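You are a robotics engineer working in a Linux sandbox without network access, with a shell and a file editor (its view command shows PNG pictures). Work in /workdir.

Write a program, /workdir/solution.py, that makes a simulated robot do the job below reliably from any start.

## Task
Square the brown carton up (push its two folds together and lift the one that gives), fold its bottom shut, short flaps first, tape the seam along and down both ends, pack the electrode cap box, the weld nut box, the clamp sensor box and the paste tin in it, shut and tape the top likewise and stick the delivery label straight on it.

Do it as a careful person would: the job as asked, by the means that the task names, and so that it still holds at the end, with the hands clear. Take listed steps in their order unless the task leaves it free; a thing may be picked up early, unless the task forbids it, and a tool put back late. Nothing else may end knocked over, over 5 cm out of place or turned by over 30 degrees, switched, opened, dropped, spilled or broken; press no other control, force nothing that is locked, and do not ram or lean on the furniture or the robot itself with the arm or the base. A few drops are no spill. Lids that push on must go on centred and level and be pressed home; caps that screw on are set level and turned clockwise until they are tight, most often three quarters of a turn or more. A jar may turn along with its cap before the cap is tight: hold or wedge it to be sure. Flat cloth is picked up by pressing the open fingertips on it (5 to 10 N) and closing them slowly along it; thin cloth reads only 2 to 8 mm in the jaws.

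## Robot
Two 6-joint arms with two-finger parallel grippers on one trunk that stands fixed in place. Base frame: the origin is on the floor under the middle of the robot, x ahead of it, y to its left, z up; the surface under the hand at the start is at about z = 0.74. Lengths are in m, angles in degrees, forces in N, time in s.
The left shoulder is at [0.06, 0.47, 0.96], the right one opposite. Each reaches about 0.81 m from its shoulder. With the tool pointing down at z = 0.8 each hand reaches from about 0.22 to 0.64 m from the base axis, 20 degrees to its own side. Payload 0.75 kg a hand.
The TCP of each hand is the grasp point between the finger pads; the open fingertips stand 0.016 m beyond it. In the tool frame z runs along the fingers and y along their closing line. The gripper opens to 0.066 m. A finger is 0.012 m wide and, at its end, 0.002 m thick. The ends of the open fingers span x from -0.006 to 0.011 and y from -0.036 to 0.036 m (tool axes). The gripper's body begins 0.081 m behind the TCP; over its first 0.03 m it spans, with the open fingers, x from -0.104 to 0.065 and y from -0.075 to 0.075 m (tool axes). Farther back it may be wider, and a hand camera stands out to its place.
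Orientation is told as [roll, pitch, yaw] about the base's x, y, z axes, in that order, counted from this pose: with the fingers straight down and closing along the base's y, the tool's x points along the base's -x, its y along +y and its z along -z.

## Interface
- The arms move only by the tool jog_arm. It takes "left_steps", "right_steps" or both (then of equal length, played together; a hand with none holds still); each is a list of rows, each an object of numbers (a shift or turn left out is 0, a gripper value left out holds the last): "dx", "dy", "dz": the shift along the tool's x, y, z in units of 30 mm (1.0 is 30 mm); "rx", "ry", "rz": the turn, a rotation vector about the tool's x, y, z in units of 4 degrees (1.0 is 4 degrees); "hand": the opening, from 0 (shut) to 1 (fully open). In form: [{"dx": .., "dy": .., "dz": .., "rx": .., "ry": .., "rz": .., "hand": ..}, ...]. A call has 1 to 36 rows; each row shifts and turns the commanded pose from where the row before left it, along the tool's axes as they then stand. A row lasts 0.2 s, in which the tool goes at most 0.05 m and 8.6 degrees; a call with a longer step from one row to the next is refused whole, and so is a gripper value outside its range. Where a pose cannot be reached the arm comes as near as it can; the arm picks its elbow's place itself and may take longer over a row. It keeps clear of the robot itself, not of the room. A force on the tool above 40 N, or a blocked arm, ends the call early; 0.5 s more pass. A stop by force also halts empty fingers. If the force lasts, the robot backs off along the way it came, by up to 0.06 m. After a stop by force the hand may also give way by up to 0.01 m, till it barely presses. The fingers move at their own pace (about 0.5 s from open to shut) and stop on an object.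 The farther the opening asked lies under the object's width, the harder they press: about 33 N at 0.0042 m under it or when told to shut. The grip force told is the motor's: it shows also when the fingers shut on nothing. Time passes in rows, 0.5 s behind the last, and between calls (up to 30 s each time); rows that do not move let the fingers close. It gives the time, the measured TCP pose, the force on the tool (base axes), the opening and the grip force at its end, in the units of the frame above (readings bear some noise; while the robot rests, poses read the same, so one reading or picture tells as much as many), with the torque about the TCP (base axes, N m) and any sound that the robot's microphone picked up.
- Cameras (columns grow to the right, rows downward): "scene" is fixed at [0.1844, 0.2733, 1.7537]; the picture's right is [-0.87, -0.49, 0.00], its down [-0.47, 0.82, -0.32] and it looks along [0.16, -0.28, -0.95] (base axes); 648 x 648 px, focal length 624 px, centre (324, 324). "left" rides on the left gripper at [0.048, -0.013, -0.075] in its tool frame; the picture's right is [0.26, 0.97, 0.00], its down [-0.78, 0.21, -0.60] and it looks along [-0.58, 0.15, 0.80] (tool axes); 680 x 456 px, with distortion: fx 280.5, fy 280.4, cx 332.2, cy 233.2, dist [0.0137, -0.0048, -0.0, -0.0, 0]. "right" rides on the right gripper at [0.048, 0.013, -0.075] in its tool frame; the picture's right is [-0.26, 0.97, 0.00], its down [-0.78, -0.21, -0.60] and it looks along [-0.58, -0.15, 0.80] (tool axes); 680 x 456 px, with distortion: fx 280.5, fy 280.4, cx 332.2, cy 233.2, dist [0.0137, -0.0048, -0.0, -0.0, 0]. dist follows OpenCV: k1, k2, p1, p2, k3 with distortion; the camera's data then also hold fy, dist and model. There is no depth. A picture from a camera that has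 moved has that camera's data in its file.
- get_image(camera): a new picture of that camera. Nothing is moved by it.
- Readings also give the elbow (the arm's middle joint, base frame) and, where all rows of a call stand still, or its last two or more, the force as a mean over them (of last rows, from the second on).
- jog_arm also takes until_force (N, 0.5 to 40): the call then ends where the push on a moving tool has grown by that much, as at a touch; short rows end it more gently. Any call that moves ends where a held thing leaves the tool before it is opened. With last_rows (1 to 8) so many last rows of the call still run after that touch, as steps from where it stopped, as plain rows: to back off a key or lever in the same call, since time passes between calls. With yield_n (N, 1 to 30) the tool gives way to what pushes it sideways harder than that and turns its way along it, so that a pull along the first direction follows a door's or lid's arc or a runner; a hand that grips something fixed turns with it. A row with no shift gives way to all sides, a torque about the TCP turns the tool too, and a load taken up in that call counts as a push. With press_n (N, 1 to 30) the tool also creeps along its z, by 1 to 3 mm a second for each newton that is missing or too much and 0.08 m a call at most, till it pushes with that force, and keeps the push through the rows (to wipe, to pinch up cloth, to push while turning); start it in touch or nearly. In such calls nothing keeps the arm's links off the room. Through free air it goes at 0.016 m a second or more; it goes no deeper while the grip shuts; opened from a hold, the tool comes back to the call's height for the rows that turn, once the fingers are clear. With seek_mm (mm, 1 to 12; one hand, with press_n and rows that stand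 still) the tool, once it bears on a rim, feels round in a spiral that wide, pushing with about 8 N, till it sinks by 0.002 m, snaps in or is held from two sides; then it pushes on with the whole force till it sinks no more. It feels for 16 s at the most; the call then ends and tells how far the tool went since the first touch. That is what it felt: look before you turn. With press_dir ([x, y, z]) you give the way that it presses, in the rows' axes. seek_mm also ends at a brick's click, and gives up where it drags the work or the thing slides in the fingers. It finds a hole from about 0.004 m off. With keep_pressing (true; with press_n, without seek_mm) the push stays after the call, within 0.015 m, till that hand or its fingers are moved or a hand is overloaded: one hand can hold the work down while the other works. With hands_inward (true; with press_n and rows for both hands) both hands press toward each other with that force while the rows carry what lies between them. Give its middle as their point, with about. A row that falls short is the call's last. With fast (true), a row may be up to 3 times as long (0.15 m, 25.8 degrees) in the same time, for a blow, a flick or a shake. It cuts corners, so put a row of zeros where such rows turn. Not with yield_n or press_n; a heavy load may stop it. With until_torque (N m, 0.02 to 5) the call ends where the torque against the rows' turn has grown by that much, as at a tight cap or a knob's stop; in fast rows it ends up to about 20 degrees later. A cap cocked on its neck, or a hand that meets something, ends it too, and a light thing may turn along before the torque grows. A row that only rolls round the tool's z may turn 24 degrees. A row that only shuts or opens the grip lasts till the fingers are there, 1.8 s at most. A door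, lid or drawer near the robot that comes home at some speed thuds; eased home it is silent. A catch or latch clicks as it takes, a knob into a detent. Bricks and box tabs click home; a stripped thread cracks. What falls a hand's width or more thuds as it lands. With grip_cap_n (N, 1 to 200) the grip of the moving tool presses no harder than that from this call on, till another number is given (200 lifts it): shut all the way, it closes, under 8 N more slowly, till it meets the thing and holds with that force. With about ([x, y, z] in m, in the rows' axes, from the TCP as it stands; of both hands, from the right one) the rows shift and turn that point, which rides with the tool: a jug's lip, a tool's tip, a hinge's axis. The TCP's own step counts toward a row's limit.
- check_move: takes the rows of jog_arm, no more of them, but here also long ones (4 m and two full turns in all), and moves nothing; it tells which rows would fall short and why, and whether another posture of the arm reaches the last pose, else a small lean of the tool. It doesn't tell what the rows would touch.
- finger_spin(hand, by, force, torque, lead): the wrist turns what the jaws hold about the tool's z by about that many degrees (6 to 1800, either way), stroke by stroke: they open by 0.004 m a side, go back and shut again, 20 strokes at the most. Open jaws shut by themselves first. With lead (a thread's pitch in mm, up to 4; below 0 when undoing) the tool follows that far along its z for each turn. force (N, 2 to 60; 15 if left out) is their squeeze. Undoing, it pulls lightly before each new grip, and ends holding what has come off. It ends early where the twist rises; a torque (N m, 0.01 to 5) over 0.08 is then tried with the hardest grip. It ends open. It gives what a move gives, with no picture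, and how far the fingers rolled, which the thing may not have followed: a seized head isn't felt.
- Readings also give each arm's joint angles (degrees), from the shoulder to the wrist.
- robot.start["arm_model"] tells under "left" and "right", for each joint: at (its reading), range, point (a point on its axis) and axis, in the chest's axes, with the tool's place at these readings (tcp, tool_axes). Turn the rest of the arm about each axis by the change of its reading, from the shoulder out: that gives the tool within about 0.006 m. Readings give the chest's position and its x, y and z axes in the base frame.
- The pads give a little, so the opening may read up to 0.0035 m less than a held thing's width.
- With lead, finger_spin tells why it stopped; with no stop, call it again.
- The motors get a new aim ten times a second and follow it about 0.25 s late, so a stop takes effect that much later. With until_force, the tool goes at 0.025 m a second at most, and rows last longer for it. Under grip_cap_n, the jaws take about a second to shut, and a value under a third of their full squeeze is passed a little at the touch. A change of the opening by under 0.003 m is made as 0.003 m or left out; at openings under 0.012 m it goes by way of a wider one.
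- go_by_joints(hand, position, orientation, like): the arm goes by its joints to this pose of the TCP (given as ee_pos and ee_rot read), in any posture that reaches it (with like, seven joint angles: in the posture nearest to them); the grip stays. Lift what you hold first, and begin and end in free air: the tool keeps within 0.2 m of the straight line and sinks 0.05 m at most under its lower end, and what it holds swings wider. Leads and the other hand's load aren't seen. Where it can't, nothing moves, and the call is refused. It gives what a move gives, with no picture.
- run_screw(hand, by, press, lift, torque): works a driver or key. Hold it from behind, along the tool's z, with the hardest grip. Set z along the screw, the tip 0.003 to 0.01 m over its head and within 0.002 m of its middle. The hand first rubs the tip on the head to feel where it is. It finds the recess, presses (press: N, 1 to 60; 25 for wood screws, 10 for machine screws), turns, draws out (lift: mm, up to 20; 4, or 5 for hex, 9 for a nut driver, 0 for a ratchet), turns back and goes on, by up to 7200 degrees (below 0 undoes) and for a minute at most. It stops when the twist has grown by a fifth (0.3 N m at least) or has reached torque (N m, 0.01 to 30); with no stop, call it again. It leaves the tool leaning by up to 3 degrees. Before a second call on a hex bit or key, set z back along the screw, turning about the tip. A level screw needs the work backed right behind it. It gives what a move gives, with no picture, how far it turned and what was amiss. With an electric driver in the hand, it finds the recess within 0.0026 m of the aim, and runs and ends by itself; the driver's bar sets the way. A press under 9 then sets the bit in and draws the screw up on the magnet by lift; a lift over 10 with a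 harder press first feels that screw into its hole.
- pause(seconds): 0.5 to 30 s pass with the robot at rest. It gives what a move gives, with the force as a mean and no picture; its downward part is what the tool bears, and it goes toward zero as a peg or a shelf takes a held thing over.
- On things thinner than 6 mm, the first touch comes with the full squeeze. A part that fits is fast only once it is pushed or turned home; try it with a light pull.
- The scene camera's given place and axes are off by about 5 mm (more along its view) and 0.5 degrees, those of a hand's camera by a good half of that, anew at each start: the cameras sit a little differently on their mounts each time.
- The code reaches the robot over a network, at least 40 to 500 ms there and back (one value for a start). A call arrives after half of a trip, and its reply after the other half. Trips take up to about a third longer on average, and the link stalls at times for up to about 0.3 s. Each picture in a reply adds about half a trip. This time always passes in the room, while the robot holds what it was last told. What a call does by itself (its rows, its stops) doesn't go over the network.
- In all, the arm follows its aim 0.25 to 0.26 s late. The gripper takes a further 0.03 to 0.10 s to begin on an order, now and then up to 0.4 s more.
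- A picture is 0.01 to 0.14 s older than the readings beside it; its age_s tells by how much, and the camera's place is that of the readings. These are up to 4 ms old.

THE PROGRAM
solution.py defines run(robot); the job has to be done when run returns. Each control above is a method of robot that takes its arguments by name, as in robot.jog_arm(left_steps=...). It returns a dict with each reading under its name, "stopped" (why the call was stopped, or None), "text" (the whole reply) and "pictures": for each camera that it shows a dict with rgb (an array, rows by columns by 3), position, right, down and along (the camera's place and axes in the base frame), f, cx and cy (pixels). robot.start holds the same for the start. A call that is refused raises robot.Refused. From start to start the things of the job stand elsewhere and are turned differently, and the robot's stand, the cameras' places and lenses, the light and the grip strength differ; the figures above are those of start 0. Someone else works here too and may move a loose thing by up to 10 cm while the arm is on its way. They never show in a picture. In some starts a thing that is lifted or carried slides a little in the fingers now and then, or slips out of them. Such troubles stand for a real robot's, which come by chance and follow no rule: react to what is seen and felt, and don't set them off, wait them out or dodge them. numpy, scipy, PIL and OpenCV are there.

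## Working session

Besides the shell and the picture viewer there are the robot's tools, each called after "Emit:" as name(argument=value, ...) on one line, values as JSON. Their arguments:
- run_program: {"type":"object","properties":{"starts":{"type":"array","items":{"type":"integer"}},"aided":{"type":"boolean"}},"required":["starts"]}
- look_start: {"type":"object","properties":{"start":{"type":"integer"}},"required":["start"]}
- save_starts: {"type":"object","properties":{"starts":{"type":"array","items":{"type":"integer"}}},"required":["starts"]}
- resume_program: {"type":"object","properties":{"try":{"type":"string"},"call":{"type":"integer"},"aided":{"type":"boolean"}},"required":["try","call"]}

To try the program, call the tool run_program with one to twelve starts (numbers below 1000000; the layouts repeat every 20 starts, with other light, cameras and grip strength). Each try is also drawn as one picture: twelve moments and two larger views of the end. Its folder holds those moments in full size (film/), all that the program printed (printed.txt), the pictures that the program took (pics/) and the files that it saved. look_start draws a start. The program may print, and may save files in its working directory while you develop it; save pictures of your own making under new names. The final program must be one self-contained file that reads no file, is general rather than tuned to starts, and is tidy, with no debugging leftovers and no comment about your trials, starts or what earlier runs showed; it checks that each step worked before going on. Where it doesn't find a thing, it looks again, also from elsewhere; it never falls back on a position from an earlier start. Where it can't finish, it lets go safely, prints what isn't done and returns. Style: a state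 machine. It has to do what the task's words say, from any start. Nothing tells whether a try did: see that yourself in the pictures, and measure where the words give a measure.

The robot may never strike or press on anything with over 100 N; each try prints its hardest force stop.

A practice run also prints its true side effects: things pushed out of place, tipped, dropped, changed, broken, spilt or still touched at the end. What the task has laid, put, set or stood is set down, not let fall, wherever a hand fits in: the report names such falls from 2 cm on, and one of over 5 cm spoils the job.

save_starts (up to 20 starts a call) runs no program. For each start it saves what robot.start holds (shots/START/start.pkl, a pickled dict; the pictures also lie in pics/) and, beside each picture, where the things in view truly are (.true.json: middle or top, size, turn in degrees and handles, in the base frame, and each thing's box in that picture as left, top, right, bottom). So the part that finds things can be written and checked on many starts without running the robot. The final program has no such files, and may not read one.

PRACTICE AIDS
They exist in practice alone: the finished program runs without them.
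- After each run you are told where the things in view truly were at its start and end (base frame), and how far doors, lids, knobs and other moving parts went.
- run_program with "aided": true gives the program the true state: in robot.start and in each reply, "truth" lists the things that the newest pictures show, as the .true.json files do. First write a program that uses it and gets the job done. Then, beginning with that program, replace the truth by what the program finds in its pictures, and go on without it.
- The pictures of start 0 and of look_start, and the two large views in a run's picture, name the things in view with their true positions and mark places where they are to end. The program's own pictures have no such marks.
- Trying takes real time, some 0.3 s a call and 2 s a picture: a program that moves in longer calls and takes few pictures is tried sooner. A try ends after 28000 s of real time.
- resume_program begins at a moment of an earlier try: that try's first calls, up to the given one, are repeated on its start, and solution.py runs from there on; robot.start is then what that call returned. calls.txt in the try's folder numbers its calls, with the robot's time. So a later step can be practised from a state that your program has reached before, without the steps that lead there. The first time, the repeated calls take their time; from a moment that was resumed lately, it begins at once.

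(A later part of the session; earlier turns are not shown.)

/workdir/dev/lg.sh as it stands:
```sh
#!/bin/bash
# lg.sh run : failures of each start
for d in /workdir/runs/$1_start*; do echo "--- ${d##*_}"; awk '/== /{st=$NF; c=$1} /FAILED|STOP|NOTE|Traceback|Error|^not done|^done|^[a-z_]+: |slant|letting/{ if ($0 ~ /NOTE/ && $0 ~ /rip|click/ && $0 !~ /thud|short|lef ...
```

Emit:
run_program(starts=[0,2,4,6,8,14,9,10,11,12,13,15], aided=true)

```text
start 0: the program ran to its end; ended at 1140 s after 542 calls; force stops 0; side effects: none; picture: runs/102_start0/film.png
truly, at the start (base frame, m): brown carton middle [0.385, -0.082, 0.742], turned -104.0 degrees; electrode cap box middle [0.302, 0.171, 0.754], turned 52.0 degrees; brown carton inside top [0.342, -0.071, 0.828], turned -104.0 degrees; weld nut box middle [0.308, 0.353, 0.759], turned 37.0 degrees; clamp sensor box middle [0.39, 0.128, 0.757], turned 82.0 degrees; paste tin middle [0.551, 0.081, 0.758], turned -179.0 degrees; delivery label middle [0.517, 0.269, 0.815], turned -55.0 degrees; label feeder middle [0.538, 0.284, 0.777], turned -55.0 degrees; brown carton left bottom flap middle [0.307, -0.025, 0.749], turned to 0.0 degrees (shut 90.0, open 0.0); brown carton front bottom flap middle [0.294, -0.058, 0.742], turned to 0.0 degrees (shut 90.0, open 0.0); brown carton left wall middle [0.394, -0.048, 0.749], turned to 2.0 degrees (shut 90.0, open 0.0); brown carton back bottom flap middle [0.252, -0.223, 0.752], turned to 0.0 degrees (shut 90.0, open 0.0); brown carton back wall middle [0.343, -0.246, 0.752], turned to 178.0 degrees (shut 90.0, open 0.0); brown carton left top flap middle [0.481, -0.07, 0.749], turned to 0.0 degrees (shut 90.0, open 0.0); brown carton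 front top flap middle [0.476, -0.105, 0.742], turned to 0.0 degrees (shut 90.0, open 0.0); brown carton back top flap middle [0.434, -0.27, 0.752], turned to 0.0 degrees (shut 90.0, open 0.0)
truly, at the end (base frame, m): brown carton middle [0.441, -0.183, 0.792], turned -83.0 degrees; electrode cap box middle [0.402, -0.249, 0.761], turned 95.0 degrees; delivery label middle [0.517, 0.269, 0.815], turned -55.0 degrees
truly, parts that move: brown carton left bottom flap turns from 90 (shut) to 0 (open) degrees: 0 at the start, 0 to 95.1 on the way, 89.7 at the end; brown carton front bottom flap turns from 90 (shut) to 0 (open) degrees: 0 at the start, 0 to 90.3 on the way, 90 at the end; brown carton left wall turns from 90 (shut) to 0 (open) degrees: 2 at the start, 2 to 133.4 on the way, 87.8 at the end; brown carton back bottom flap turns from 90 (shut) to 0 (open) degrees: 0 at the start, 0 to 90.3 on the way, 90 at the end; brown carton back wall turns from 90 (shut) to 0 (open) degrees: 178 at the start, 46.6 to 178 on the way, 92.2 at the end; brown carton left top flap turns from 90 (shut) to 0 (open) degrees: 0 at the start, 0 to 94.9 on the way, 88.9 at the end; brown carton front top flap turns from 90 (shut) to 0 (open) degrees: 0 at the start, -3.4 to 90.3 on the way, 53 at the end; brown carton back top flap turns from 90 (shut) to 0 (open) degrees: 0 at the start, -0.9 to 90.3 on the way, 53 at the end

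start 2: the program ran to its end; ended at 1483 s after 700 calls; force stops 0; side effects: none; picture: runs/102_start2/film.png
truly, at the start (base frame, m): brown carton middle [0.331, -0.177, 0.742], turned -93.0 degrees; electrode cap box middle [0.298, 0.134, 0.754], turned -10.0 degrees; brown carton inside top [0.287, -0.175, 0.828], turned -93.0 degrees; weld nut box middle [0.321, -0.009, 0.759], turned 0.0 degrees; clamp sensor box middle [0.426, 0.026, 0.757], turned -85.0 degrees; paste tin middle [0.398, 0.235, 0.758], turned -150.0 degrees; delivery label middle [0.599, 0.028, 0.815], turned -77.0 degrees; brown carton left wall middle [0.333, -0.142, 0.749], turned to 2.0 degrees (shut 90.0, open 0.0); brown carton left top flap middle [0.423, -0.147, 0.749], turned to 0.0 degrees (shut 90.0, open 0.0); brown carton front top flap middle [0.425, -0.183, 0.742], turned to 0.0 degrees (shut 90.0, open 0.0); brown carton left bottom flap middle [0.244, -0.137, 0.749], turned to 0.0 degrees (shut 90.0, open 0.0); brown carton front bottom flap middle [0.238, -0.172, 0.742], turned to 0.0 degrees (shut 90.0, open 0.0); brown carton back wall middle [0.322, -0.347, 0.752], turned to 178.0 degrees (shut 90.0, open 0.0); brown carton back top flap middle [0.416, -0.352, 0.752], turned to 0.0 degrees (shut 90.0, open 0.0); brown carton back bottom flap middle [0.228, -0.342, 0.752], turned to 0.0 degrees (shut 90.0, open 0.0); label feeder middle [0.624, 0.034, 0.777], turned -77.0 degrees
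truly, at the end (base frame, m): brown carton middle [0.452, -0.192, 0.792], turned -82.0 degrees; delivery label middle [0.599, 0.028, 0.815], turned -77.0 degrees; red tape gun middle [0.469, -0.611, 0.769], turned -1.0 degrees
truly, parts that move: brown carton left wall turns from 90 (shut) to 0 (open) degrees: 2 at the start, 2 to 135 on the way, 88 at the end; brown carton left top flap turns from 90 (shut) to 0 (open) degrees: 0 at the start, 0 to 95.2 on the way, 89.9 at the end; brown carton front top flap turns from 90 (shut) to 0 (open) degrees: 0 at the start, -1.3 to 90.3 on the way, 90.2 at the end; brown carton left bottom flap turns from 90 (shut) to 0 (open) degrees: 0 at the start, 0 to 95.3 on the way, 89.7 at the end; brown carton front bottom flap turns from 90 (shut) to 0 (open) degrees: 0 at the start, 0 to 90.3 on the way, 90 at the end; brown carton back wall turns from 90 (shut) to 0 (open) degrees: 178 at the start, 45 to 178 on the way, 92 at the end; brown carton back top flap turns from 90 (shut) to 0 (open) degrees: 0 at the start, -1.5 to 90.3 on the way, 90.1 at the end; brown carton back bottom flap turns from 90 (shut) to 0 (open) degrees: 0 at the start, -1.4 to 90.3 on the way, 90 at the end

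start 4: the program ran to its end; ended at 1189 s after 558 calls; force stops 0; side effects: none; picture: runs/102_start4/film.png
truly, at the start (base frame, m): brown carton middle [0.385, -0.115, 0.742], turned -90.0 degrees; electrode cap box middle [0.474, 0.271, 0.754], turned -18.0 degrees; brown carton inside top [0.34, -0.115, 0.828], turned -90.0 degrees; weld nut box middle [0.335, 0.27, 0.759], turned -117.0 degrees; clamp sensor box middle [0.438, 0.105, 0.757], turned -178.0 degrees; paste tin middle [0.569, -0.02, 0.758], turned -154.0 degrees; delivery label middle [0.55, 0.125, 0.815], turned -90.0 degrees; label feeder middle [0.576, 0.125, 0.777], turned -90.0 degrees; brown carton left bottom flap middle [0.295, -0.08, 0.749], turned to 0.0 degrees (shut 90.0, open 0.0); brown carton left wall middle [0.385, -0.08, 0.749], turned to 2.0 degrees (shut 90.0, open 0.0); brown carton front bottom flap middle [0.291, -0.115, 0.742], turned to 0.0 degrees (shut 90.0, open 0.0); brown carton left top flap middle [0.475, -0.08, 0.749], turned to 0.0 degrees (shut 90.0, open 0.0); brown carton front top flap middle [0.479, -0.115, 0.742], turned to 0.0 degrees (shut 90.0, open 0.0); brown carton back bottom flap middle [0.291, -0.285, 0.752], turned to 0.0 degrees (shut 90.0, open 0.0); brown carton back wall middle [0.385, -0.285, 0.752], turned to 178.0 degrees (shut 90.0, open 0.0); brown carton back top flap middle [0.479, -0.285, 0.752], turned to 0.0 degrees (shut 90.0, open 0.0)
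truly, at the end (base frame, m): brown carton middle [0.449, -0.181, 0.792], turned -81.0 degrees; delivery label middle [0.323, -0.207, 0.845], turned -172.0 degrees; red tape gun middle [0.426, -0.517, 0.769], turned 10.0 degrees
truly, parts that move: brown carton left bottom flap turns from 90 (shut) to 0 (open) degrees: 0 at the start, 0 to 95.4 on the way, 89.7 at the end; brown carton left wall turns from 90 (shut) to 0 (open) degrees: 2 at the start, 2 to 134.5 on the way, 88 at the end; brown carton front bottom flap turns from 90 (shut) to 0 (open) degrees: 0 at the start, 0 to 90.3 on the way, 90 at the end; brown carton left top flap turns from 90 (shut) to 0 (open) degrees: 0 at the start, 0 to 95.2 on the way, 89.9 at the end; brown carton front top flap turns from 90 (shut) to 0 (open) degrees: 0 at the start, -2.7 to 90.3 on the way, 90.1 at the end; brown carton back bottom flap turns from 90 (shut) to 0 (open) degrees: 0 at the start, -1.2 to 90.3 on the way, 90 at the end; brown carton back wall turns from 90 (shut) to 0 (open) degrees: 178 at the start, 45.5 to 178 on the way, 92 at the end; brown carton back top flap turns from 90 (shut) to 0 (open) degrees: 0 at the start, 0 to 90.3 on the way, 90.2 at the end

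start 6: the program ran to its end; ended at 1271 s after 606 calls; force stops 0; side effects: none; picture: runs/102_start6/film.png
truly, at the start (base frame, m): brown carton middle [0.359, -0.142, 0.742], turned -101.0 degrees; electrode cap box middle [0.257, 0.066, 0.754], turned -17.0 degrees; brown carton inside top [0.316, -0.133, 0.828], turned -101.0 degrees; weld nut box middle [0.326, 0.215, 0.759], turned 121.0 degrees; clamp sensor box middle [0.407, 0.067, 0.757], turned 77.0 degrees; paste tin middle [0.394, 0.308, 0.758], turned 78.0 degrees; delivery label middle [0.512, 0.096, 0.815], turned -108.0 degrees; brown carton left bottom flap middle [0.278, -0.09, 0.749], turned to 0.0 degrees (shut 90.0, open 0.0); brown carton front bottom flap middle [0.267, -0.124, 0.742], turned to 0.0 degrees (shut 90.0, open 0.0); brown carton left wall middle [0.366, -0.107, 0.749], turned to 2.0 degrees (shut 90.0, open 0.0); label feeder middle [0.537, 0.088, 0.777], turned -108.0 degrees; brown carton back bottom flap middle [0.235, -0.291, 0.752], turned to 0.0 degrees (shut 90.0, open 0.0); brown carton left top flap middle [0.454, -0.125, 0.749], turned to 0.0 degrees (shut 90.0, open 0.0); brown carton back wall middle [0.327, -0.309, 0.752], turned to 178.0 degrees (shut 90.0, open 0.0); brown carton front top flap middle [0.452, -0.16, 0.742], turned to 0.0 degrees (shut 90.0, open 0.0); brown carton back top flap middle [0.419, -0.327, 0.752], turned to 0.0 degrees (shut 90.0, open 0.0)
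truly, at the end (base frame, m): brown carton middle [0.456, -0.201, 0.792], turned -83.0 degrees; electrode cap box middle [0.42, -0.27, 0.761], turned 96.0 degrees; weld nut box middle [0.405, -0.159, 0.766], turned 97.0 degrees; delivery label middle [0.512, 0.096, 0.815], turned -108.0 degrees; red tape gun middle [0.381, -0.511, 0.769], turned 8.0 degrees
truly, parts that move: brown carton left bottom flap turns from 90 (shut) to 0 (open) degrees: 0 at the start, -1 to 95.1 on the way, 89.7 at the end; brown carton front bottom flap turns from 90 (shut) to 0 (open) degrees: 0 at the start, 0 to 90.3 on the way, 90 at the end; brown carton left wall turns from 90 (shut) to 0 (open) degrees: 2 at the start, 2 to 134.2 on the way, 88.1 at the end; brown carton back bottom flap turns from 90 (shut) to 0 (open) degrees: 0 at the start, -1 to 90.3 on the way, 90 at the end; brown carton left top flap turns from 90 (shut) to 0 (open) degrees: 0 at the start, 0 to 94.9 on the way, 88.8 at the end; brown carton back wall turns from 90 (shut) to 0 (open) degrees: 178 at the start, 45.8 to 178 on the way, 91.9 at the end; brown carton front top flap turns from 90 (shut) to 0 (open) degrees: 0 at the start, -1.9 to 90.3 on the way, 52.9 at the end; brown carton back top flap turns from 90 (shut) to 0 (open) degrees: 0 at the start, -1 to 90.3 on the way, 52.9 at the end

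start 8: the program ran to its end; ended at 1320 s after 585 calls; force stops 0; side effects: none; picture: runs/102_start8/film.png
truly, at the start (base frame, m): brown carton middle [0.458, -0.188, 0.742], turned -84.0 degrees; electrode cap box middle [0.464, 0.015, 0.754], turned 10.0 degrees; brown carton inside top [0.413, -0.192, 0.828], turned -84.0 degrees; weld nut box middle [0.34, 0.215, 0.759], turned -165.0 degrees; clamp sensor box middle [0.403, 0.118, 0.757], turned -150.0 degrees; paste tin middle [0.544, 0.246, 0.758], turned -75.0 degrees; delivery label middle [0.615, 0.034, 0.815], turned -69.0 degrees; brown carton left bottom flap middle [0.365, -0.162, 0.749], turned to 0.0 degrees (shut 90.0, open 0.0); brown carton front bottom flap middle [0.364, -0.197, 0.742], turned to 0.0 degrees (shut 90.0, open 0.0); brown carton left wall middle [0.454, -0.153, 0.749], turned to 2.0 degrees (shut 90.0, open 0.0); brown carton left top flap middle [0.544, -0.144, 0.749], turned to 0.0 degrees (shut 90.0, open 0.0); brown carton back bottom flap middle [0.381, -0.366, 0.752], turned to 0.0 degrees (shut 90.0, open 0.0); brown carton front top flap middle [0.551, -0.178, 0.742], turned to 0.0 degrees (shut 90.0, open 0.0); label feeder middle [0.639, 0.043, 0.777], turned -69.0 degrees; brown carton back wall middle [0.474, -0.357, 0.752], turned to 178.0 degrees (shut 90.0, open 0.0); brown carton back top flap middle [0.568, -0.348, 0.752], turned to 0.0 degrees (shut 90.0, open 0.0)
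truly, at the end (base frame, m): brown carton middle [0.455, -0.157, 0.792], turned -78.0 degrees; delivery label middle [0.33, -0.186, 0.845], turned -168.0 degrees
truly, parts that move: brown carton left bottom flap turns from 90 (shut) to 0 (open) degrees: 0 at the start, 0 to 95.4 on the way, 89.7 at the end; brown carton front bottom flap turns from 90 (shut) to 0 (open) degrees: 0 at the start, 0 to 90.3 on the way, 90 at the end; brown carton left wall turns from 90 (shut) to 0 (open) degrees: 2 at the start, 2 to 134.3 on the way, 87.7 at the end; brown carton left top flap turns from 90 (shut) to 0 (open) degrees: 0 at the start, 0 to 95.2 on the way, 89.8 at the end; brown carton back bottom flap turns from 90 (shut) to 0 (open) degrees: 0 at the start, -0.9 to 90.3 on the way, 90 at the end; brown carton front top flap turns from 90 (shut) to 0 (open) degrees: 0 at the start, -3.3 to 90.3 on the way, 90 at the end; brown carton back wall turns from 90 (shut) to 0 (open) degrees: 178 at the start, 45.7 to 178 on the way, 92.3 at the end; brown carton back top flap turns from 90 (shut) to 0 (open) degrees: 0 at the start, -1.6 to 90.3 on the way, 90.1 at the end

start 14: the program ran to its end; ended at 859 s after 357 calls; force stops 0; side effects: none; picture: runs/102_start14/film.png
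truly, at the start (base frame, m): brown carton middle [0.382, -0.259, 0.742], turned -84.0 degrees; electrode cap box middle [0.293, -0.007, 0.754], turned -59.0 degrees; brown carton inside top [0.338, -0.263, 0.828], turned -84.0 degrees; weld nut box middle [0.306, 0.103, 0.759], turned -30.0 degrees; clamp sensor box middle [0.399, -0.06, 0.757], turned 122.0 degrees; paste tin middle [0.404, 0.131, 0.758], turned 112.0 degrees; delivery label middle [0.523, 0.133, 0.815], turned -83.0 degrees; brown carton left wall middle [0.379, -0.224, 0.749], turned to 2.0 degrees (shut 90.0, open 0.0); brown carton left top flap middle [0.468, -0.215, 0.749], turned to 0.0 degrees (shut 90.0, open 0.0); brown carton front top flap middle [0.475, -0.249, 0.742], turned to 0.0 degrees (shut 90.0, open 0.0); brown carton left bottom flap middle [0.289, -0.233, 0.749], turned to 0.0 degrees (shut 90.0, open 0.0); brown carton front bottom flap middle [0.289, -0.268, 0.742], turned to 0.0 degrees (shut 90.0, open 0.0); brown carton back wall middle [0.399, -0.428, 0.752], turned to 178.0 degrees (shut 90.0, open 0.0); label feeder middle [0.549, 0.137, 0.777], turned -83.0 degrees; brown carton back top flap middle [0.493, -0.418, 0.752], turned to 0.0 degrees (shut 90.0, open 0.0); brown carton back bottom flap middle [0.306, -0.437, 0.752], turned to 0.0 degrees (shut 90.0, open 0.0)
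truly, at the end (base frame, m): brown carton middle [0.285, -0.178, 0.876], turned -86.0 degrees; electrode cap box middle [0.28, 0.203, 0.754], turned 1.0 degrees; brown carton inside top [0.371, -0.172, 0.921], turned -86.0 degrees; weld nut box middle [0.306, 0.103, 0.759], turned -30.0 degrees; clamp sensor box middle [0.278, 0.283, 0.757], turned 1.0 degrees; paste tin middle [0.404, 0.131, 0.758], turned 112.0 degrees; delivery label middle [0.523, 0.133, 0.815], turned -83.0 degrees; red tape gun middle [0.401, -0.662, 0.769], turned 2.0 degrees; brown carton right wall middle [0.38, -0.294, 0.876], turned to 89.4 degrees (shut 90.0, open 0.0)
truly, parts that move: brown carton left wall turns from 90 (shut) to 0 (open) degrees: 2 at the start, 2 to 134.2 on the way, 88.9 at the end; brown carton left top flap turns from 90 (shut) to 0 (open) degrees: 0 at the start, 0 to 0 on the way, 0 at the end; brown carton front top flap turns from 90 (shut) to 0 (open) degrees: 0 at the start, -1.1 to 3.8 on the way, -0.5 at the end; brown carton left bottom flap turns from 90 (shut) to 0 (open) degrees: 0 at the start, 0 to 95 on the way, 88.2 at the end; brown carton front bottom flap turns from 90 (shut) to 0 (open) degrees: 0 at the start, 0 to 90.3 on the way, 52.6 at the end; brown carton back wall turns from 90 (shut) to 0 (open) degrees: 178 at the start, 45.8 to 178 on the way, 91.1 at the end; brown carton back top flap turns from 90 (shut) to 0 (open) degrees: 0 at the start, -1.6 to 2.8 on the way, 1.4 at the end; brown carton back bottom flap turns from 90 (shut) to 0 (open) degrees: 0 at the start, -1.4 to 90.3 on the way, 55.5 at the end

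start 9: the program ran to its end; ended at 1060 s after 560 calls; force stops 0; side effects: spares back top is still touched; spares front top is still touched; picture: runs/102_start9/film.png
truly, at the start (base frame, m): brown carton middle [0.385, -0.203, 0.742], turned -92.0 degrees; electrode cap box middle [0.274, 0.037, 0.754], turned -26.0 degrees; brown carton inside top [0.341, -0.202, 0.828], turned -92.0 degrees; weld nut box middle [0.239, 0.182, 0.759], turned -127.0 degrees; clamp sensor box middle [0.401, 0.079, 0.757], turned -89.0 degrees; paste tin middle [0.406, 0.241, 0.758], turned 11.0 degrees; delivery label middle [0.552, 0.03, 0.815], turned -75.0 degrees; brown carton left wall middle [0.387, -0.168, 0.749], turned to 2.0 degrees (shut 90.0, open 0.0); brown carton left bottom flap middle [0.297, -0.165, 0.749], turned to 0.0 degrees (shut 90.0, open 0.0); brown carton front bottom flap middle [0.292, -0.2, 0.742], turned to 0.0 degrees (shut 90.0, open 0.0); brown carton left top flap middle [0.476, -0.171, 0.749], turned to 0.0 degrees (shut 90.0, open 0.0); brown carton front top flap middle [0.479, -0.206, 0.742], turned to 0.0 degrees (shut 90.0, open 0.0); brown carton back wall middle [0.38, -0.373, 0.752], turned to 178.0 degrees (shut 90.0, open 0.0); brown carton back bottom flap middle [0.286, -0.37, 0.752], turned to 0.0 degrees (shut 90.0, open 0.0); brown carton back top flap middle [0.474, -0.376, 0.752], turned to 0.0 degrees (shut 90.0, open 0.0); label feeder middle [0.577, 0.037, 0.777], turned -75.0 degrees
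truly, at the end (base frame, m): brown carton middle [0.459, -0.184, 0.792], turned -83.0 degrees; electrode cap box middle [0.422, -0.251, 0.761], turned 95.0 degrees; weld nut box middle [0.407, -0.144, 0.766], turned 97.0 degrees; delivery label middle [0.552, 0.03, 0.815], turned -75.0 degrees; brown carton left top flap middle [0.365, -0.119, 0.84], turned to 89.0 degrees (shut 90.0, open 0.0); brown carton left wall middle [0.359, -0.076, 0.792], turned to 87.8 degrees (shut 90.0, open 0.0); brown carton front top flap middle [0.422, -0.188, 0.866], turned to 58.0 degrees (shut 90.0, open 0.0); brown carton back top flap middle [0.324, -0.206, 0.866], turned to 58.0 degrees (shut 90.0, open 0.0); brown carton back wall middle [0.287, -0.21, 0.792], turned to 92.2 degrees (shut 90.0, open 0.0); brown carton front bottom flap middle [0.416, -0.189, 0.742], turned to 90.0 degrees (shut 90.0, open 0.0); brown carton right top flap middle [0.381, -0.275, 0.84], turned to 89.0 degrees (shut 90.0, open 0.0); brown carton right wall middle [0.387, -0.318, 0.792], turned to 87.8 degrees (shut 90.0, open 0.0); label feeder middle [0.577, 0.037, 0.777], turned -75.0 degrees; red tape gun middle [0.418, -0.725, 0.786], turned -6.0 degrees; leaflet middle [0.677, -0.287, 0.873], turned -95.0 degrees
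truly, parts that move: brown carton left wall turns from 90 (shut) to 0 (open) degrees: 2 at the start, 2 to 133.7 on the way, 87.8 at the end; brown carton left bottom flap turns from 90 (shut) to 0 (open) degrees: 0 at the start, 0 to 95.2 on the way, 89.7 at the end; brown carton front bottom flap turns from 90 (shut) to 0 (open) degrees: 0 at the start, 0 to 90.3 on the way, 90 at the end; brown carton left top flap turns from 90 (shut) to 0 (open) degrees: 0 at the start, 0 to 94.7 on the way, 89 at the end; brown carton front top flap turns from 90 (shut) to 0 (open) degrees: 0 at the start, -2.4 to 90.3 on the way, 58 at the end; brown carton back wall turns from 90 (shut) to 0 (open) degrees: 178 at the start, 46.3 to 178 on the way, 92.2 at the end; brown carton back bottom flap turns from 90 (shut) to 0 (open) degrees: 0 at the start, -1.2 to 90.3 on the way, 90 at the end; brown carton back top flap turns from 90 (shut) to 0 (open) degrees: 0 at the start, -1.4 to 90.3 on the way, 58 at the end

start 10: the program ran to its end; ended at 1498 s after 587 calls; force stops 0; side effects: none; picture: runs/102_start10/film.png
truly, at the start (base frame, m): brown carton middle [0.398, -0.195, 0.742], turned -102.0 degrees; electrode cap box middle [0.278, 0.036, 0.754], turned -1.0 degrees; brown carton inside top [0.355, -0.185, 0.828], turned -102.0 degrees; weld nut box middle [0.303, 0.143, 0.759], turned 94.0 degrees; clamp sensor box middle [0.411, 0.039, 0.757], turned 21.0 degrees; paste tin middle [0.428, 0.153, 0.758], turned -156.0 degrees; delivery label middle [0.55, 0.053, 0.815], turned -74.0 degrees; brown carton left wall middle [0.406, -0.16, 0.749], turned to 2.0 degrees (shut 90.0, open 0.0); brown carton left bottom flap middle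 [0.318, -0.141, 0.749], turned to 0.0 degrees (shut 90.0, open 0.0); brown carton front bottom flap middle [0.307, -0.174, 0.742], turned to 0.0 degrees (shut 90.0, open 0.0); brown carton left top flap middle [0.494, -0.18, 0.749], turned to 0.0 degrees (shut 90.0, open 0.0); brown carton front top flap middle [0.49, -0.215, 0.742], turned to 0.0 degrees (shut 90.0, open 0.0); brown carton back wall middle [0.362, -0.361, 0.752], turned to 178.0 degrees (shut 90.0, open 0.0); brown carton back bottom flap middle [0.27, -0.34, 0.752], turned to 0.0 degrees (shut 90.0, open 0.0); brown carton back top flap middle [0.454, -0.381, 0.752], turned to 0.0 degrees (shut 90.0, open 0.0); label feeder middle [0.575, 0.06, 0.777], turned -74.0 degrees
truly, at the end (base frame, m): brown carton middle [0.451, -0.199, 0.792], turned -80.0 degrees; delivery label middle [0.324, -0.223, 0.845], turned -170.0 degrees
truly, parts that move: brown carton left wall turns from 90 (shut) to 0 (open) degrees: 2 at the start, 2 to 135 on the way, 88.4 at the end; brown carton left bottom flap turns from 90 (shut) to 0 (open) degrees: 0 at the start, 0 to 95.3 on the way, 89.7 at the end; brown carton front bottom flap turns from 90 (shut) to 0 (open) degrees: 0 at the start, 0 to 90.3 on the way, 90 at the end; brown carton left top flap turns from 90 (shut) to 0 (open) degrees: 0 at the start, 0 to 95.3 on the way, 89.9 at the end; brown carton front top flap turns from 90 (shut) to 0 (open) degrees: 0 at the start, -3 to 90.3 on the way, 90 at the end; brown carton back wall turns from 90 (shut) to 0 (open) degrees: 178 at the start, 45 to 178 on the way, 91.6 at the end; brown carton back bottom flap turns from 90 (shut) to 0 (open) degrees: 0 at the start, -1.4 to 90.3 on the way,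 90 at the end; brown carton back top flap turns from 90 (shut) to 0 (open) degrees: 0 at the start, -0.8 to 90.3 on the way, 90.2 at the end

start 11: the program ran to its end; ended at 1247 s after 597 calls; force stops 0; side effects: none; picture: runs/102_start11/film.png
truly, at the start (base frame, m): brown carton middle [0.351, -0.153, 0.742], turned -99.0 degrees; electrode cap box middle [0.249, 0.063, 0.754], turned -1.0 degrees; brown carton inside top [0.307, -0.146, 0.828], turned -99.0 degrees; weld nut box middle [0.237, 0.143, 0.759], turned 21.0 degrees; clamp sensor box middle [0.391, 0.113, 0.757], turned 60.0 degrees; paste tin middle [0.281, 0.288, 0.758], turned -52.0 degrees; delivery label middle [0.539, 0.081, 0.815], turned -82.0 degrees; brown carton left wall middle [0.357, -0.119, 0.749], turned to 2.0 degrees (shut 90.0, open 0.0); brown carton left bottom flap middle [0.268, -0.104, 0.749], turned to 0.0 degrees (shut 90.0, open 0.0); brown carton front bottom flap middle [0.259, -0.138, 0.742], turned to 0.0 degrees (shut 90.0, open 0.0); brown carton left top flap middle [0.446, -0.133, 0.749], turned to 0.0 degrees (shut 90.0, open 0.0); brown carton front top flap middle [0.444, -0.169, 0.742], turned to 0.0 degrees (shut 90.0, open 0.0); brown carton back wall middle [0.323, -0.321, 0.752], turned to 178.0 degrees (shut 90.0, open 0.0); brown carton back bottom flap middle [0.231, -0.305, 0.752], turned to 0.0 degrees (shut 90.0, open 0.0); brown carton back top flap middle [0.416, -0.336, 0.752], turned to 0.0 degrees (shut 90.0, open 0.0); leaflet middle [0.606, -0.225, 0.873], turned -89.0 degrees
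truly, at the end (base frame, m): brown carton middle [0.455, -0.199, 0.792], turned -82.0 degrees; electrode cap box middle [0.415, -0.265, 0.761], turned 96.0 degrees; weld nut box middle [0.401, -0.161, 0.766], turned -81.0 degrees; delivery label middle [0.539, 0.081, 0.815], turned -82.0 degrees; red tape gun middle [0.433, -0.552, 0.769], turned 3.0 degrees
truly, parts that move: brown carton left wall turns from 90 (shut) to 0 (open) degrees: 2 at the start, 2 to 133.4 on the way, 87.7 at the end; brown carton left bottom flap turns from 90 (shut) to 0 (open) degrees: 0 at the start, -0.6 to 95.3 on the way, 89.7 at the end; brown carton front bottom flap turns from 90 (shut) to 0 (open) degrees: 0 at the start, 0 to 90.3 on the way, 90 at the end; brown carton left top flap turns from 90 (shut) to 0 (open) degrees: 0 at the start, -0.1 to 95.5 on the way, 88.9 at the end; brown carton front top flap turns from 90 (shut) to 0 (open) degrees: 0 at the start, -2.7 to 90.3 on the way, 53.6 at the end; brown carton back wall turns from 90 (shut) to 0 (open) degrees: 178 at the start, 46.6 to 178 on the way, 92.3 at the end; brown carton back bottom flap turns from 90 (shut) to 0 (open) degrees: 0 at the start, -1 to 90.3 on the way, 90 at the end; brown carton back top flap turns from 90 (shut) to 0 (open) degrees: 0 at the start, -1.5 to 90.3 on the way, 54.4 at the end

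start 12: the program ran to its end; ended at 619 s after 297 calls; force stops 0; side effects: none; picture: runs/102_start12/film.png
truly, at the start (base frame, m): brown carton middle [0.402, -0.218, 0.742], turned -92.0 degrees; electrode cap box middle [0.409, -0.033, 0.754], turned -128.0 degrees; brown carton inside top [0.357, -0.217, 0.828], turned -92.0 degrees; weld nut box middle [0.495, 0.184, 0.759], turned -4.0 degrees; clamp sensor box middle [0.275, 0.072, 0.757], turned -5.0 degrees; paste tin middle [0.325, 0.145, 0.758], turned -176.0 degrees; delivery label middle [0.519, 0.019, 0.815], turned -100.0 degrees; brown carton back top flap middle [0.491, -0.391, 0.752], turned to 0.0 degrees (shut 90.0, open 0.0); brown carton back wall middle [0.397, -0.388, 0.752], turned to 178.0 degrees (shut 90.0, open 0.0); brown carton back bottom flap middle [0.304, -0.386, 0.752], turned to 0.0 degrees (shut 90.0, open 0.0); brown carton front top flap middle [0.496, -0.221, 0.742], turned to 0.0 degrees (shut 90.0, open 0.0); brown carton left top flap middle [0.493, -0.186, 0.749], turned to 0.0 degrees (shut 90.0, open 0.0); label feeder middle [0.545, 0.014, 0.777], turned -100.0 degrees; brown carton left wall middle [0.403, -0.183, 0.749], turned to 2.0 degrees (shut 90.0, open 0.0); leaflet middle [0.711, -0.312, 0.873], turned -97.0 degrees; brown carton front bottom flap middle [0.308, -0.216, 0.742], turned to 0.0 degrees (shut 90.0, open 0.0)
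truly, at the end (base frame, m): brown carton middle [0.464, -0.154, 0.792], turned -76.0 degrees; electrode cap box middle [0.285, 0.245, 0.754], turned 1.0 degrees; brown carton inside top [0.38, -0.174, 0.748], turned -76.0 degrees; weld nut box middle [0.495, 0.184, 0.759], turned -4.0 degrees; clamp sensor box middle [0.278, 0.09, 0.757], turned -7.0 degrees; paste tin middle [0.325, 0.145, 0.758], turned -176.0 degrees; delivery label middle [0.519, 0.019, 0.815], turned -100.0 degrees
truly, parts that move: brown carton back top flap turns from 90 (shut) to 0 (open) degrees: 0 at the start, -0.8 to 2.4 on the way, 1.2 at the end; brown carton back wall turns from 90 (shut) to 0 (open) degrees: 178 at the start, 46 to 178 on the way, 91.9 at the end; brown carton back bottom flap turns from 90 (shut) to 0 (open) degrees: 0 at the start, -1.4 to 90.3 on the way, 90.1 at the end; brown carton front top flap turns from 90 (shut) to 0 (open) degrees: 0 at the start, -2.4 to 2.8 on the way, -0.7 at the end; brown carton left top flap turns from 90 (shut) to 0 (open) degrees: 0 at the start, 0 to 0 on the way, -0 at the end; brown carton left wall turns from 90 (shut) to 0 (open) degrees: 2 at the start, 2 to 134 on the way, 88.1 at the end; brown carton front bottom flap turns from 90 (shut) to 0 (open) degrees: 0 at the start, 0 to 90.3 on the way, 90.1 at the end; brown carton left bottom flap turns from 90 (shut) to 0 (open) degrees: 0 at the start, 0 to 95.4 on the way, 89.8 at the end

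start 13: the program ran to its end; ended at 699 s after 331 calls; force stops 0; side effects: none; picture: runs/102_start13/film.png
truly, at the start (base frame, m): electrode cap box middle [0.307, 0.05, 0.754], turned 8.0 degrees; brown carton inside top [0.27, -0.136, 0.828], turned -74.0 degrees; weld nut box middle [0.282, 0.168, 0.759], turned 39.0 degrees; clamp sensor box middle [0.429, 0.094, 0.757], turned -162.0 degrees; paste tin middle [0.392, 0.299, 0.758], turned 145.0 degrees; delivery label middle [0.56, 0.185, 0.815], turned -104.0 degrees; brown carton left wall middle [0.303, -0.09, 0.749], turned to 2.0 degrees (shut 90.0, open 0.0); brown carton left top flap middle [0.39, -0.065, 0.749], turned to 0.0 degrees (shut 90.0, open 0.0); brown carton front top flap middle [0.403, -0.098, 0.742], turned to 0.0 degrees (shut 90.0, open 0.0); brown carton left bottom flap middle [0.217, -0.115, 0.749], turned to 0.0 degrees (shut 90.0, open 0.0); brown carton front bottom flap middle [0.223, -0.149, 0.742], turned to 0.0 degrees (shut 90.0, open 0.0); brown carton back wall middle [0.36, -0.287, 0.752], turned to 178.0 degrees (shut 90.0, open 0.0); brown carton back top flap middle [0.45, -0.261, 0.752], turned to 0.0 degrees (shut 90.0, open 0.0); brown carton back bottom flap middle [0.27, -0.313, 0.752], turned to 0.0 degrees (shut 90.0, open 0.0); label feeder middle [0.585, 0.179, 0.777], turned -104.0 degrees
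truly, at the end (base frame, m): brown carton middle [0.287, -0.2, 0.876], turned -84.0 degrees; electrode cap box middle [0.282, 0.242, 0.754], turned 0.0 degrees; brown carton inside top [0.373, -0.191, 0.921], turned -84.0 degrees; weld nut box middle [0.359, 0.162, 0.759], turned 0.0 degrees; clamp sensor box middle [0.429, 0.094, 0.757], turned -162.0 degrees; paste tin middle [0.392, 0.299, 0.758], turned 145.0 degrees; delivery label middle [0.56, 0.185, 0.815], turned -104.0 degrees; red tape gun middle [0.391, -0.535, 0.769], turned 16.0 degrees
truly, parts that move: brown carton left wall turns from 90 (shut) to 0 (open) degrees: 2 at the start, 2 to 133.4 on the way, 89 at the end; brown carton left top flap turns from 90 (shut) to 0 (open) degrees: 0 at the start, 0 to 0 on the way, 0 at the end; brown carton front top flap turns from 90 (shut) to 0 (open) degrees: 0 at the start, -2.8 to 1.9 on the way, -0.7 at the end; brown carton left bottom flap turns from 90 (shut) to 0 (open) degrees: 0 at the start, 0 to 94.9 on the way, 88.2 at the end; brown carton front bottom flap turns from 90 (shut) to 0 (open) degrees: 0 at the start, -0.9 to 90.3 on the way, 52.5 at the end; brown carton back wall turns from 90 (shut) to 0 (open) degrees: 178 at the start, 46.6 to 178 on the way, 91 at the end; brown carton back top flap turns from 90 (shut) to 0 (open) degrees: 0 at the start, -1.6 to 2.2 on the way, 1.2 at the end; brown carton back bottom flap turns from 90 (shut) to 0 (open) degrees: 0 at the start, -1.4 to 90.3 on the way, 58.3 at the end

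start 15: the program ran to its end; ended at 1266 s after 549 calls; force stops 0; side effects: none; picture: runs/102_start15/film.png
truly, at the start (base frame, m): brown carton middle [0.371, -0.161, 0.742], turned -96.0 degrees; electrode cap box middle [0.422, 0.102, 0.754], turned -42.0 degrees; brown carton inside top [0.326, -0.157, 0.828], turned -96.0 degrees; weld nut box middle [0.329, 0.211, 0.759], turned -128.0 degrees; clamp sensor box middle [0.452, 0.01, 0.757], turned -174.0 degrees; paste tin middle [0.446, 0.243, 0.758], turned 74.0 degrees; delivery label middle [0.574, 0.06, 0.815], turned -109.0 degrees; brown carton back wall middle [0.354, -0.331, 0.752], turned to 178.0 degrees (shut 90.0, open 0.0); brown carton left wall middle [0.374, -0.127, 0.749], turned to 2.0 degrees (shut 90.0, open 0.0); brown carton front top flap middle [0.464, -0.171, 0.742], turned to 0.0 degrees (shut 90.0, open 0.0); brown carton back top flap middle [0.448, -0.34, 0.752], turned to 0.0 degrees (shut 90.0, open 0.0); brown carton left top flap middle [0.464, -0.135, 0.749], turned to 0.0 degrees (shut 90.0, open 0.0); brown carton front bottom flap middle [0.277, -0.152, 0.742], turned to 0.0 degrees (shut 90.0, open 0.0); brown carton back bottom flap middle [0.261, -0.322, 0.752], turned to 0.0 degrees (shut 90.0, open 0.0); brown carton left bottom flap middle [0.285, -0.118, 0.749], turned to 0.0 degrees (shut 90.0, open 0.0); label feeder middle [0.599, 0.052, 0.777], turned -109.0 degrees
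truly, at the end (base frame, m): brown carton middle [0.453, -0.178, 0.792], turned -81.0 degrees; delivery label middle [0.328, -0.201, 0.845], turned -171.0 degrees; red tape gun middle [0.425, -0.611, 0.769], turned 2.0 degrees
truly, parts that move: brown carton back wall turns from 90 (shut) to 0 (open) degrees: 178 at the start, 45.4 to 178 on the way, 92.2 at the end; brown carton left wall turns from 90 (shut) to 0 (open) degrees: 2 at the start, 2 to 134.6 on the way, 87.8 at the end; brown carton front top flap turns from 90 (shut) to 0 (open) degrees: 0 at the start, -1.8 to 90.3 on the way, 90 at the end; brown carton back top flap turns from 90 (shut) to 0 (open) degrees: 0 at the start, -1.5 to 90.3 on the way, 90.1 at the end; brown carton left top flap turns from 90 (shut) to 0 (open) degrees: 0 at the start, 0 to 94.7 on the way, 89.8 at the end; brown carton front bottom flap turns from 90 (shut) to 0 (open) degrees: 0 at the start, 0 to 90.3 on the way, 90 at the end; brown carton back bottom flap turns from 90 (shut) to 0 (open) degrees: 0 at the start, 0 to 90.3 on the way, 90 at the end; brown carton left bottom flap turns from 90 (shut) to 0 (open) degrees: 0 at the start, 0 to 95.2 on the way, 89.7 at the end
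```

```bash
cd /workdir; dev/lg.sh 102 150 10
```

```text
--- start0
tape    NOTE #187 t417 heard: snap
fold_short    STOP #395 t880 stopped in row 7 (left hand): the held thing left the tool; the commanded pose is now the measured one F [-2,4,2] [-1,0,0]
fold_short    NOTE #395 t880 stopped in row 7 (left hand): the held thing left the tool; the commanded pose is now the measured one
tape    FAILED #436 the right hand cannot get at its work ['tape', 'enter', 'enter']
tape    FAILED #452 the right hand cannot get at its work ['tape', 'enter', 'enter']
tape    FAILED #468 the right hand cannot get at its work ['tape', 'enter', 'enter']
tape    FAILED #484 the right hand cannot get at its work ['tape', 'enter', 'enter']
give_up not done: shut and tape the top, stick the label on straight
--- start10
square    FAILED #67 the fold does not give ['square']
square    FAILED #89 the fold does not give ['square']
tape    FAILED #224 an arm cannot follow its path ['tape', 'roll', 'g', 'follow', 'follow']
recover    NOTE #229 t578 heard: snap
tape    NOTE #263 t674 heard: snap
fold_short    STOP #455 t1156 stopped in row 7 (left hand): the held thing left the tool; the commanded pose is now the measured one F [-1,3,0] [-3,-2,2]
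fold_short    NOTE #455 t1156 stopped in row 7 (left hand): the held thing left the tool; the commanded pose is now the measured one
tape    NOTE #517 t1298 heard: snap
press_label    label slant -0.1431419210994136
tidy done
--- start11
square    FAILED #78 the carton has fallen flat again ['square']
square    FAILED #94 the fold does not give ['square']
fold_short    STOP #180 t380 stopped in row 7 (left hand): the held thing left the tool; the commanded pose is now the measured one F [0,0,2] [1,0,0]
fold_short    NOTE #180 t380 stopped in row 7 (left hand): the held thing left the tool; the commanded pose is now the measured one
tape    NOTE #243 t504 heard: snap
fold_long    STOP #451 t940 stopped in row 3 (left hand): the held thing left the tool; the commanded pose is now the measured one F [-2,4,1] [-1,0,0]
fold_long    NOTE #451 t940 stopped in row 3 (left hand): the held thing left the tool; the commanded pose is now the measured one
tape    FAILED #491 the tape gun has slid in the hand ['tape']
tape    FAILED #516 the tape gun has slid in the hand ['tape']
tape    FAILED #541 the right arm finds no free way ['tape', 'enter', 'enter', 'with_room', 'move', 'travel', 'find_route']
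--- start12
fold_short    STOP #131 t311 stopped in row 7 (right hand): the held thing left the tool; the commanded pose is now the measured one F [1,0,3] [0,0,0]
fold_short    NOTE #131 t311 stopped in row 7 (right hand): the held thing left the tool; the commanded pose is now the measured one
tape    NOTE #193 t423 heard: snap
pack    FAILED #233 the left hand has missed the clamp sensor box ['pack', 'move_item', 'take']
pack    FAILED #246 the left hand has missed the clamp sensor box ['pack', 'move_item', 'take']
pack    FAILED #259 the left hand has missed the clamp sensor box ['pack', 'move_item', 'take']
pack    FAILED #272 the left hand has missed the clamp sensor box ['pack', 'move_item', 'take']
give_up not done: pack the electrode cap box, pack the weld nut box, pack the clamp sensor box, pack the paste tin, shut and tape the top, stick the label on 
--- start13
square    FAILED #95 the fold does not give ['square']
fold_short    STOP #179 t393 stopped in row 7 (right hand): the held thing left the tool; the commanded pose is now the measured one F [0,3,1] [0,-1,-1]
fold_short    NOTE #179 t393 stopped in row 7 (right hand): the held thing left the tool; the commanded pose is now the measured one
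tape    FAILED #225 the tape gun has slid in the hand ['tape']
tape    FAILED #250 the tape gun has slid in the hand ['tape']
tape    FAILED #275 the tape gun has slid in the hand ['tape']
tape    FAILED #300 the tape gun has slid in the hand ['tape']
give_up not done: shut and tape the bottom, pack the electrode cap box, pack the weld nut box, pack the clamp sensor box, pack the paste tin, shut and tape th
--- start14
square    FAILED #96 the fold does not give ['square']
square    FAILED #118 the fold does not give ['square']
fold_short    STOP #199 t494 stopped in row 7 (left hand): the held thing left the tool; the commanded pose is now the measured one F [0,-2,0] [0,-1,1]
fold_short    NOTE #199 t494 stopped in row 7 (left hand): the held thing left the tool; the commanded pose is now the measured one
tape    FAILED #251 the tape gun has slid in the hand ['tape']
tape    FAILED #276 the tape gun has slid in the hand ['tape']
tape    FAILED #301 the tape gun has slid in the hand ['tape']
tape    FAILED #326 the tape gun has slid in the hand ['tape']
give_up not done: shut and tape the bottom, pack the electrode cap box, pack the weld nut box, pack the clamp sensor box, pack the paste tin, shut and tape th
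--- start15
fold_short    STOP #152 t367 stopped in row 7 (left hand): the held thing left the tool; the commanded pose is now the measured one F [0,0,0] [-1,-1,1]
fold_short    NOTE #152 t367 stopped in row 7 (left hand): the held thing left the tool; the commanded pose is now the measured one
tape    NOTE #213 t488 heard: snap
tape    NOTE #479 t1078 heard: snap
press_label    label slant 0.21782905837075361
tidy done
--- start2
fold_short    STOP #147 t332 stopped in row 7 (right hand): the held thing left the tool; the commanded pose is now the measured one F [2,0,1] [1,-1,-1]
fold_short    NOTE #147 t332 stopped in row 7 (right hand): the held thing left the tool; the commanded pose is now the measured one
tape    NOTE #208 t445 heard: snap
pack    STOP #317 t677 stopped in row 7 (right hand): the held thing left the tool; the commanded pose is now the measured one F [1,0,2] [4,7,1]
pack    NOTE #317 t677 stopped in row 7 (right hand): the held thing left the tool; the commanded pose is now the measured one
pack    FAILED #317 stopped in row 7 (right hand): the held thing left the tool; the commanded pose is now the measured one ['pack', 'take', 'g', 'shift', 
fold_short    STOP #440 t933 stopped in row 7 (left hand): the held thing left the tool; the commanded pose is now the measured one F [-2,3,0] [-1,-2,2]
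fold_short    NOTE #440 t933 stopped in row 7 (left hand): the held thing left the tool; the commanded pose is now the measured one
tape    NOTE #502 t1053 heard: snap
check_tape hold_shut: there is no tape on the right end
--- start4
fold_short    STOP #146 t343 stopped in row 7 (right hand): the held thing left the tool; the commanded pose is now the measured one F [0,3,2] [-1,-1,-1]
fold_short    NOTE #146 t343 stopped in row 7 (right hand): the held thing left the tool; the commanded pose is now the measured one
tape    NOTE #207 t451 heard: snap
pack    FAILED #332 the left hand has missed the weld nut box ['pack', 'move_item', 'take']
tape    NOTE #490 t1024 heard: snap
press_label    label slant -0.4236384663221173
tidy done
--- start6
tape    NOTE #206 t466 heard: snap
pack    STOP #325 t716 stopped in row 8 (left hand): the held thing left the tool; the commanded pose is now the measured one F [0,0,0] [-2,3,-1]
pack    NOTE #325 t716 stopped in row 8 (left hand): the held thing left the tool; the commanded pose is now the measured one
pack    FAILED #325 stopped in row 8 (left hand): the held thing left the tool; the commanded pose is now the measured one ['pack', 'move_item', 'take', 'g
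fold_short    STOP #426 t921 stopped in row 16 (left hand): the held thing left the tool; the commanded pose is now the measured one F [-1,2,1] [1,0,1]
fold_short    NOTE #426 t921 stopped in row 16 (left hand): the held thing left the tool; the commanded pose is now the measured one
tape    FAILED #471 the tape gun has slid in the hand ['tape']
tape    FAILED #496 the tape gun has slid in the hand ['tape']
tape    FAILED #521 the tape gun has slid in the hand ['tape']
tape    FAILED #546 the tape gun has slid in the hand ['tape']
--- start8
tape    NOTE #205 t470 heard: snap
pack    FAILED #262 the right hand has missed the electrode cap box ['pack', 'take']
pack    FAILED #274 the right hand cannot get at its work ['pack', 'take', 'approach_item', 'approach', 'enter', 'enter']
fold_long    STOP #463 t1026 stopped in row 3 (left hand): the held thing left the tool; the commanded pose is now the measured one F [-1,3,2] [-2,0,0]
fold_long    NOTE #463 t1026 stopped in row 3 (left hand): the held thing left the tool; the commanded pose is now the measured one
tape    NOTE #515 t1136 heard: snap
press_label    label slant 0.5025681547690652
tidy done
--- start9
square    FAILED #79 the fold does not give ['square']
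square    FAILED #98 the fold does not give ['square']
fold_short    STOP #181 t375 stopped in row 7 (left hand): the held thing left the tool; the commanded pose is now the measured one F [0,0,1] [0,-1,1]
fold_short    NOTE #181 t375 stopped in row 7 (left hand): the held thing left the tool; the commanded pose is now the measured one
tape    NOTE #242 t483 heard: snap
pack    FAILED #313 refused: it found no way there; nothing moved ['pack', 'move_item', 'put', 'enter', 'enter', 'with_room', 'move', 'travel', 'anchor', '
fold_long    STOP #466 t945 stopped in row 10 (left hand): the held thing left the tool; the commanded pose is now the measured one F [-1,3,1] [4,-2,0]
fold_long    NOTE #466 t945 stopped in row 10 (left hand): the held thing left the tool; the commanded pose is now the measured one
tape    FAILED #500 the right hand cannot get at its work ['tape', 'enter', 'enter']
recover    STOP #505 t1004 stopped in row 10 (right hand): the held thing left the tool; the commanded pose is now the measured one F [0,2,2] [-5,3,1]
```

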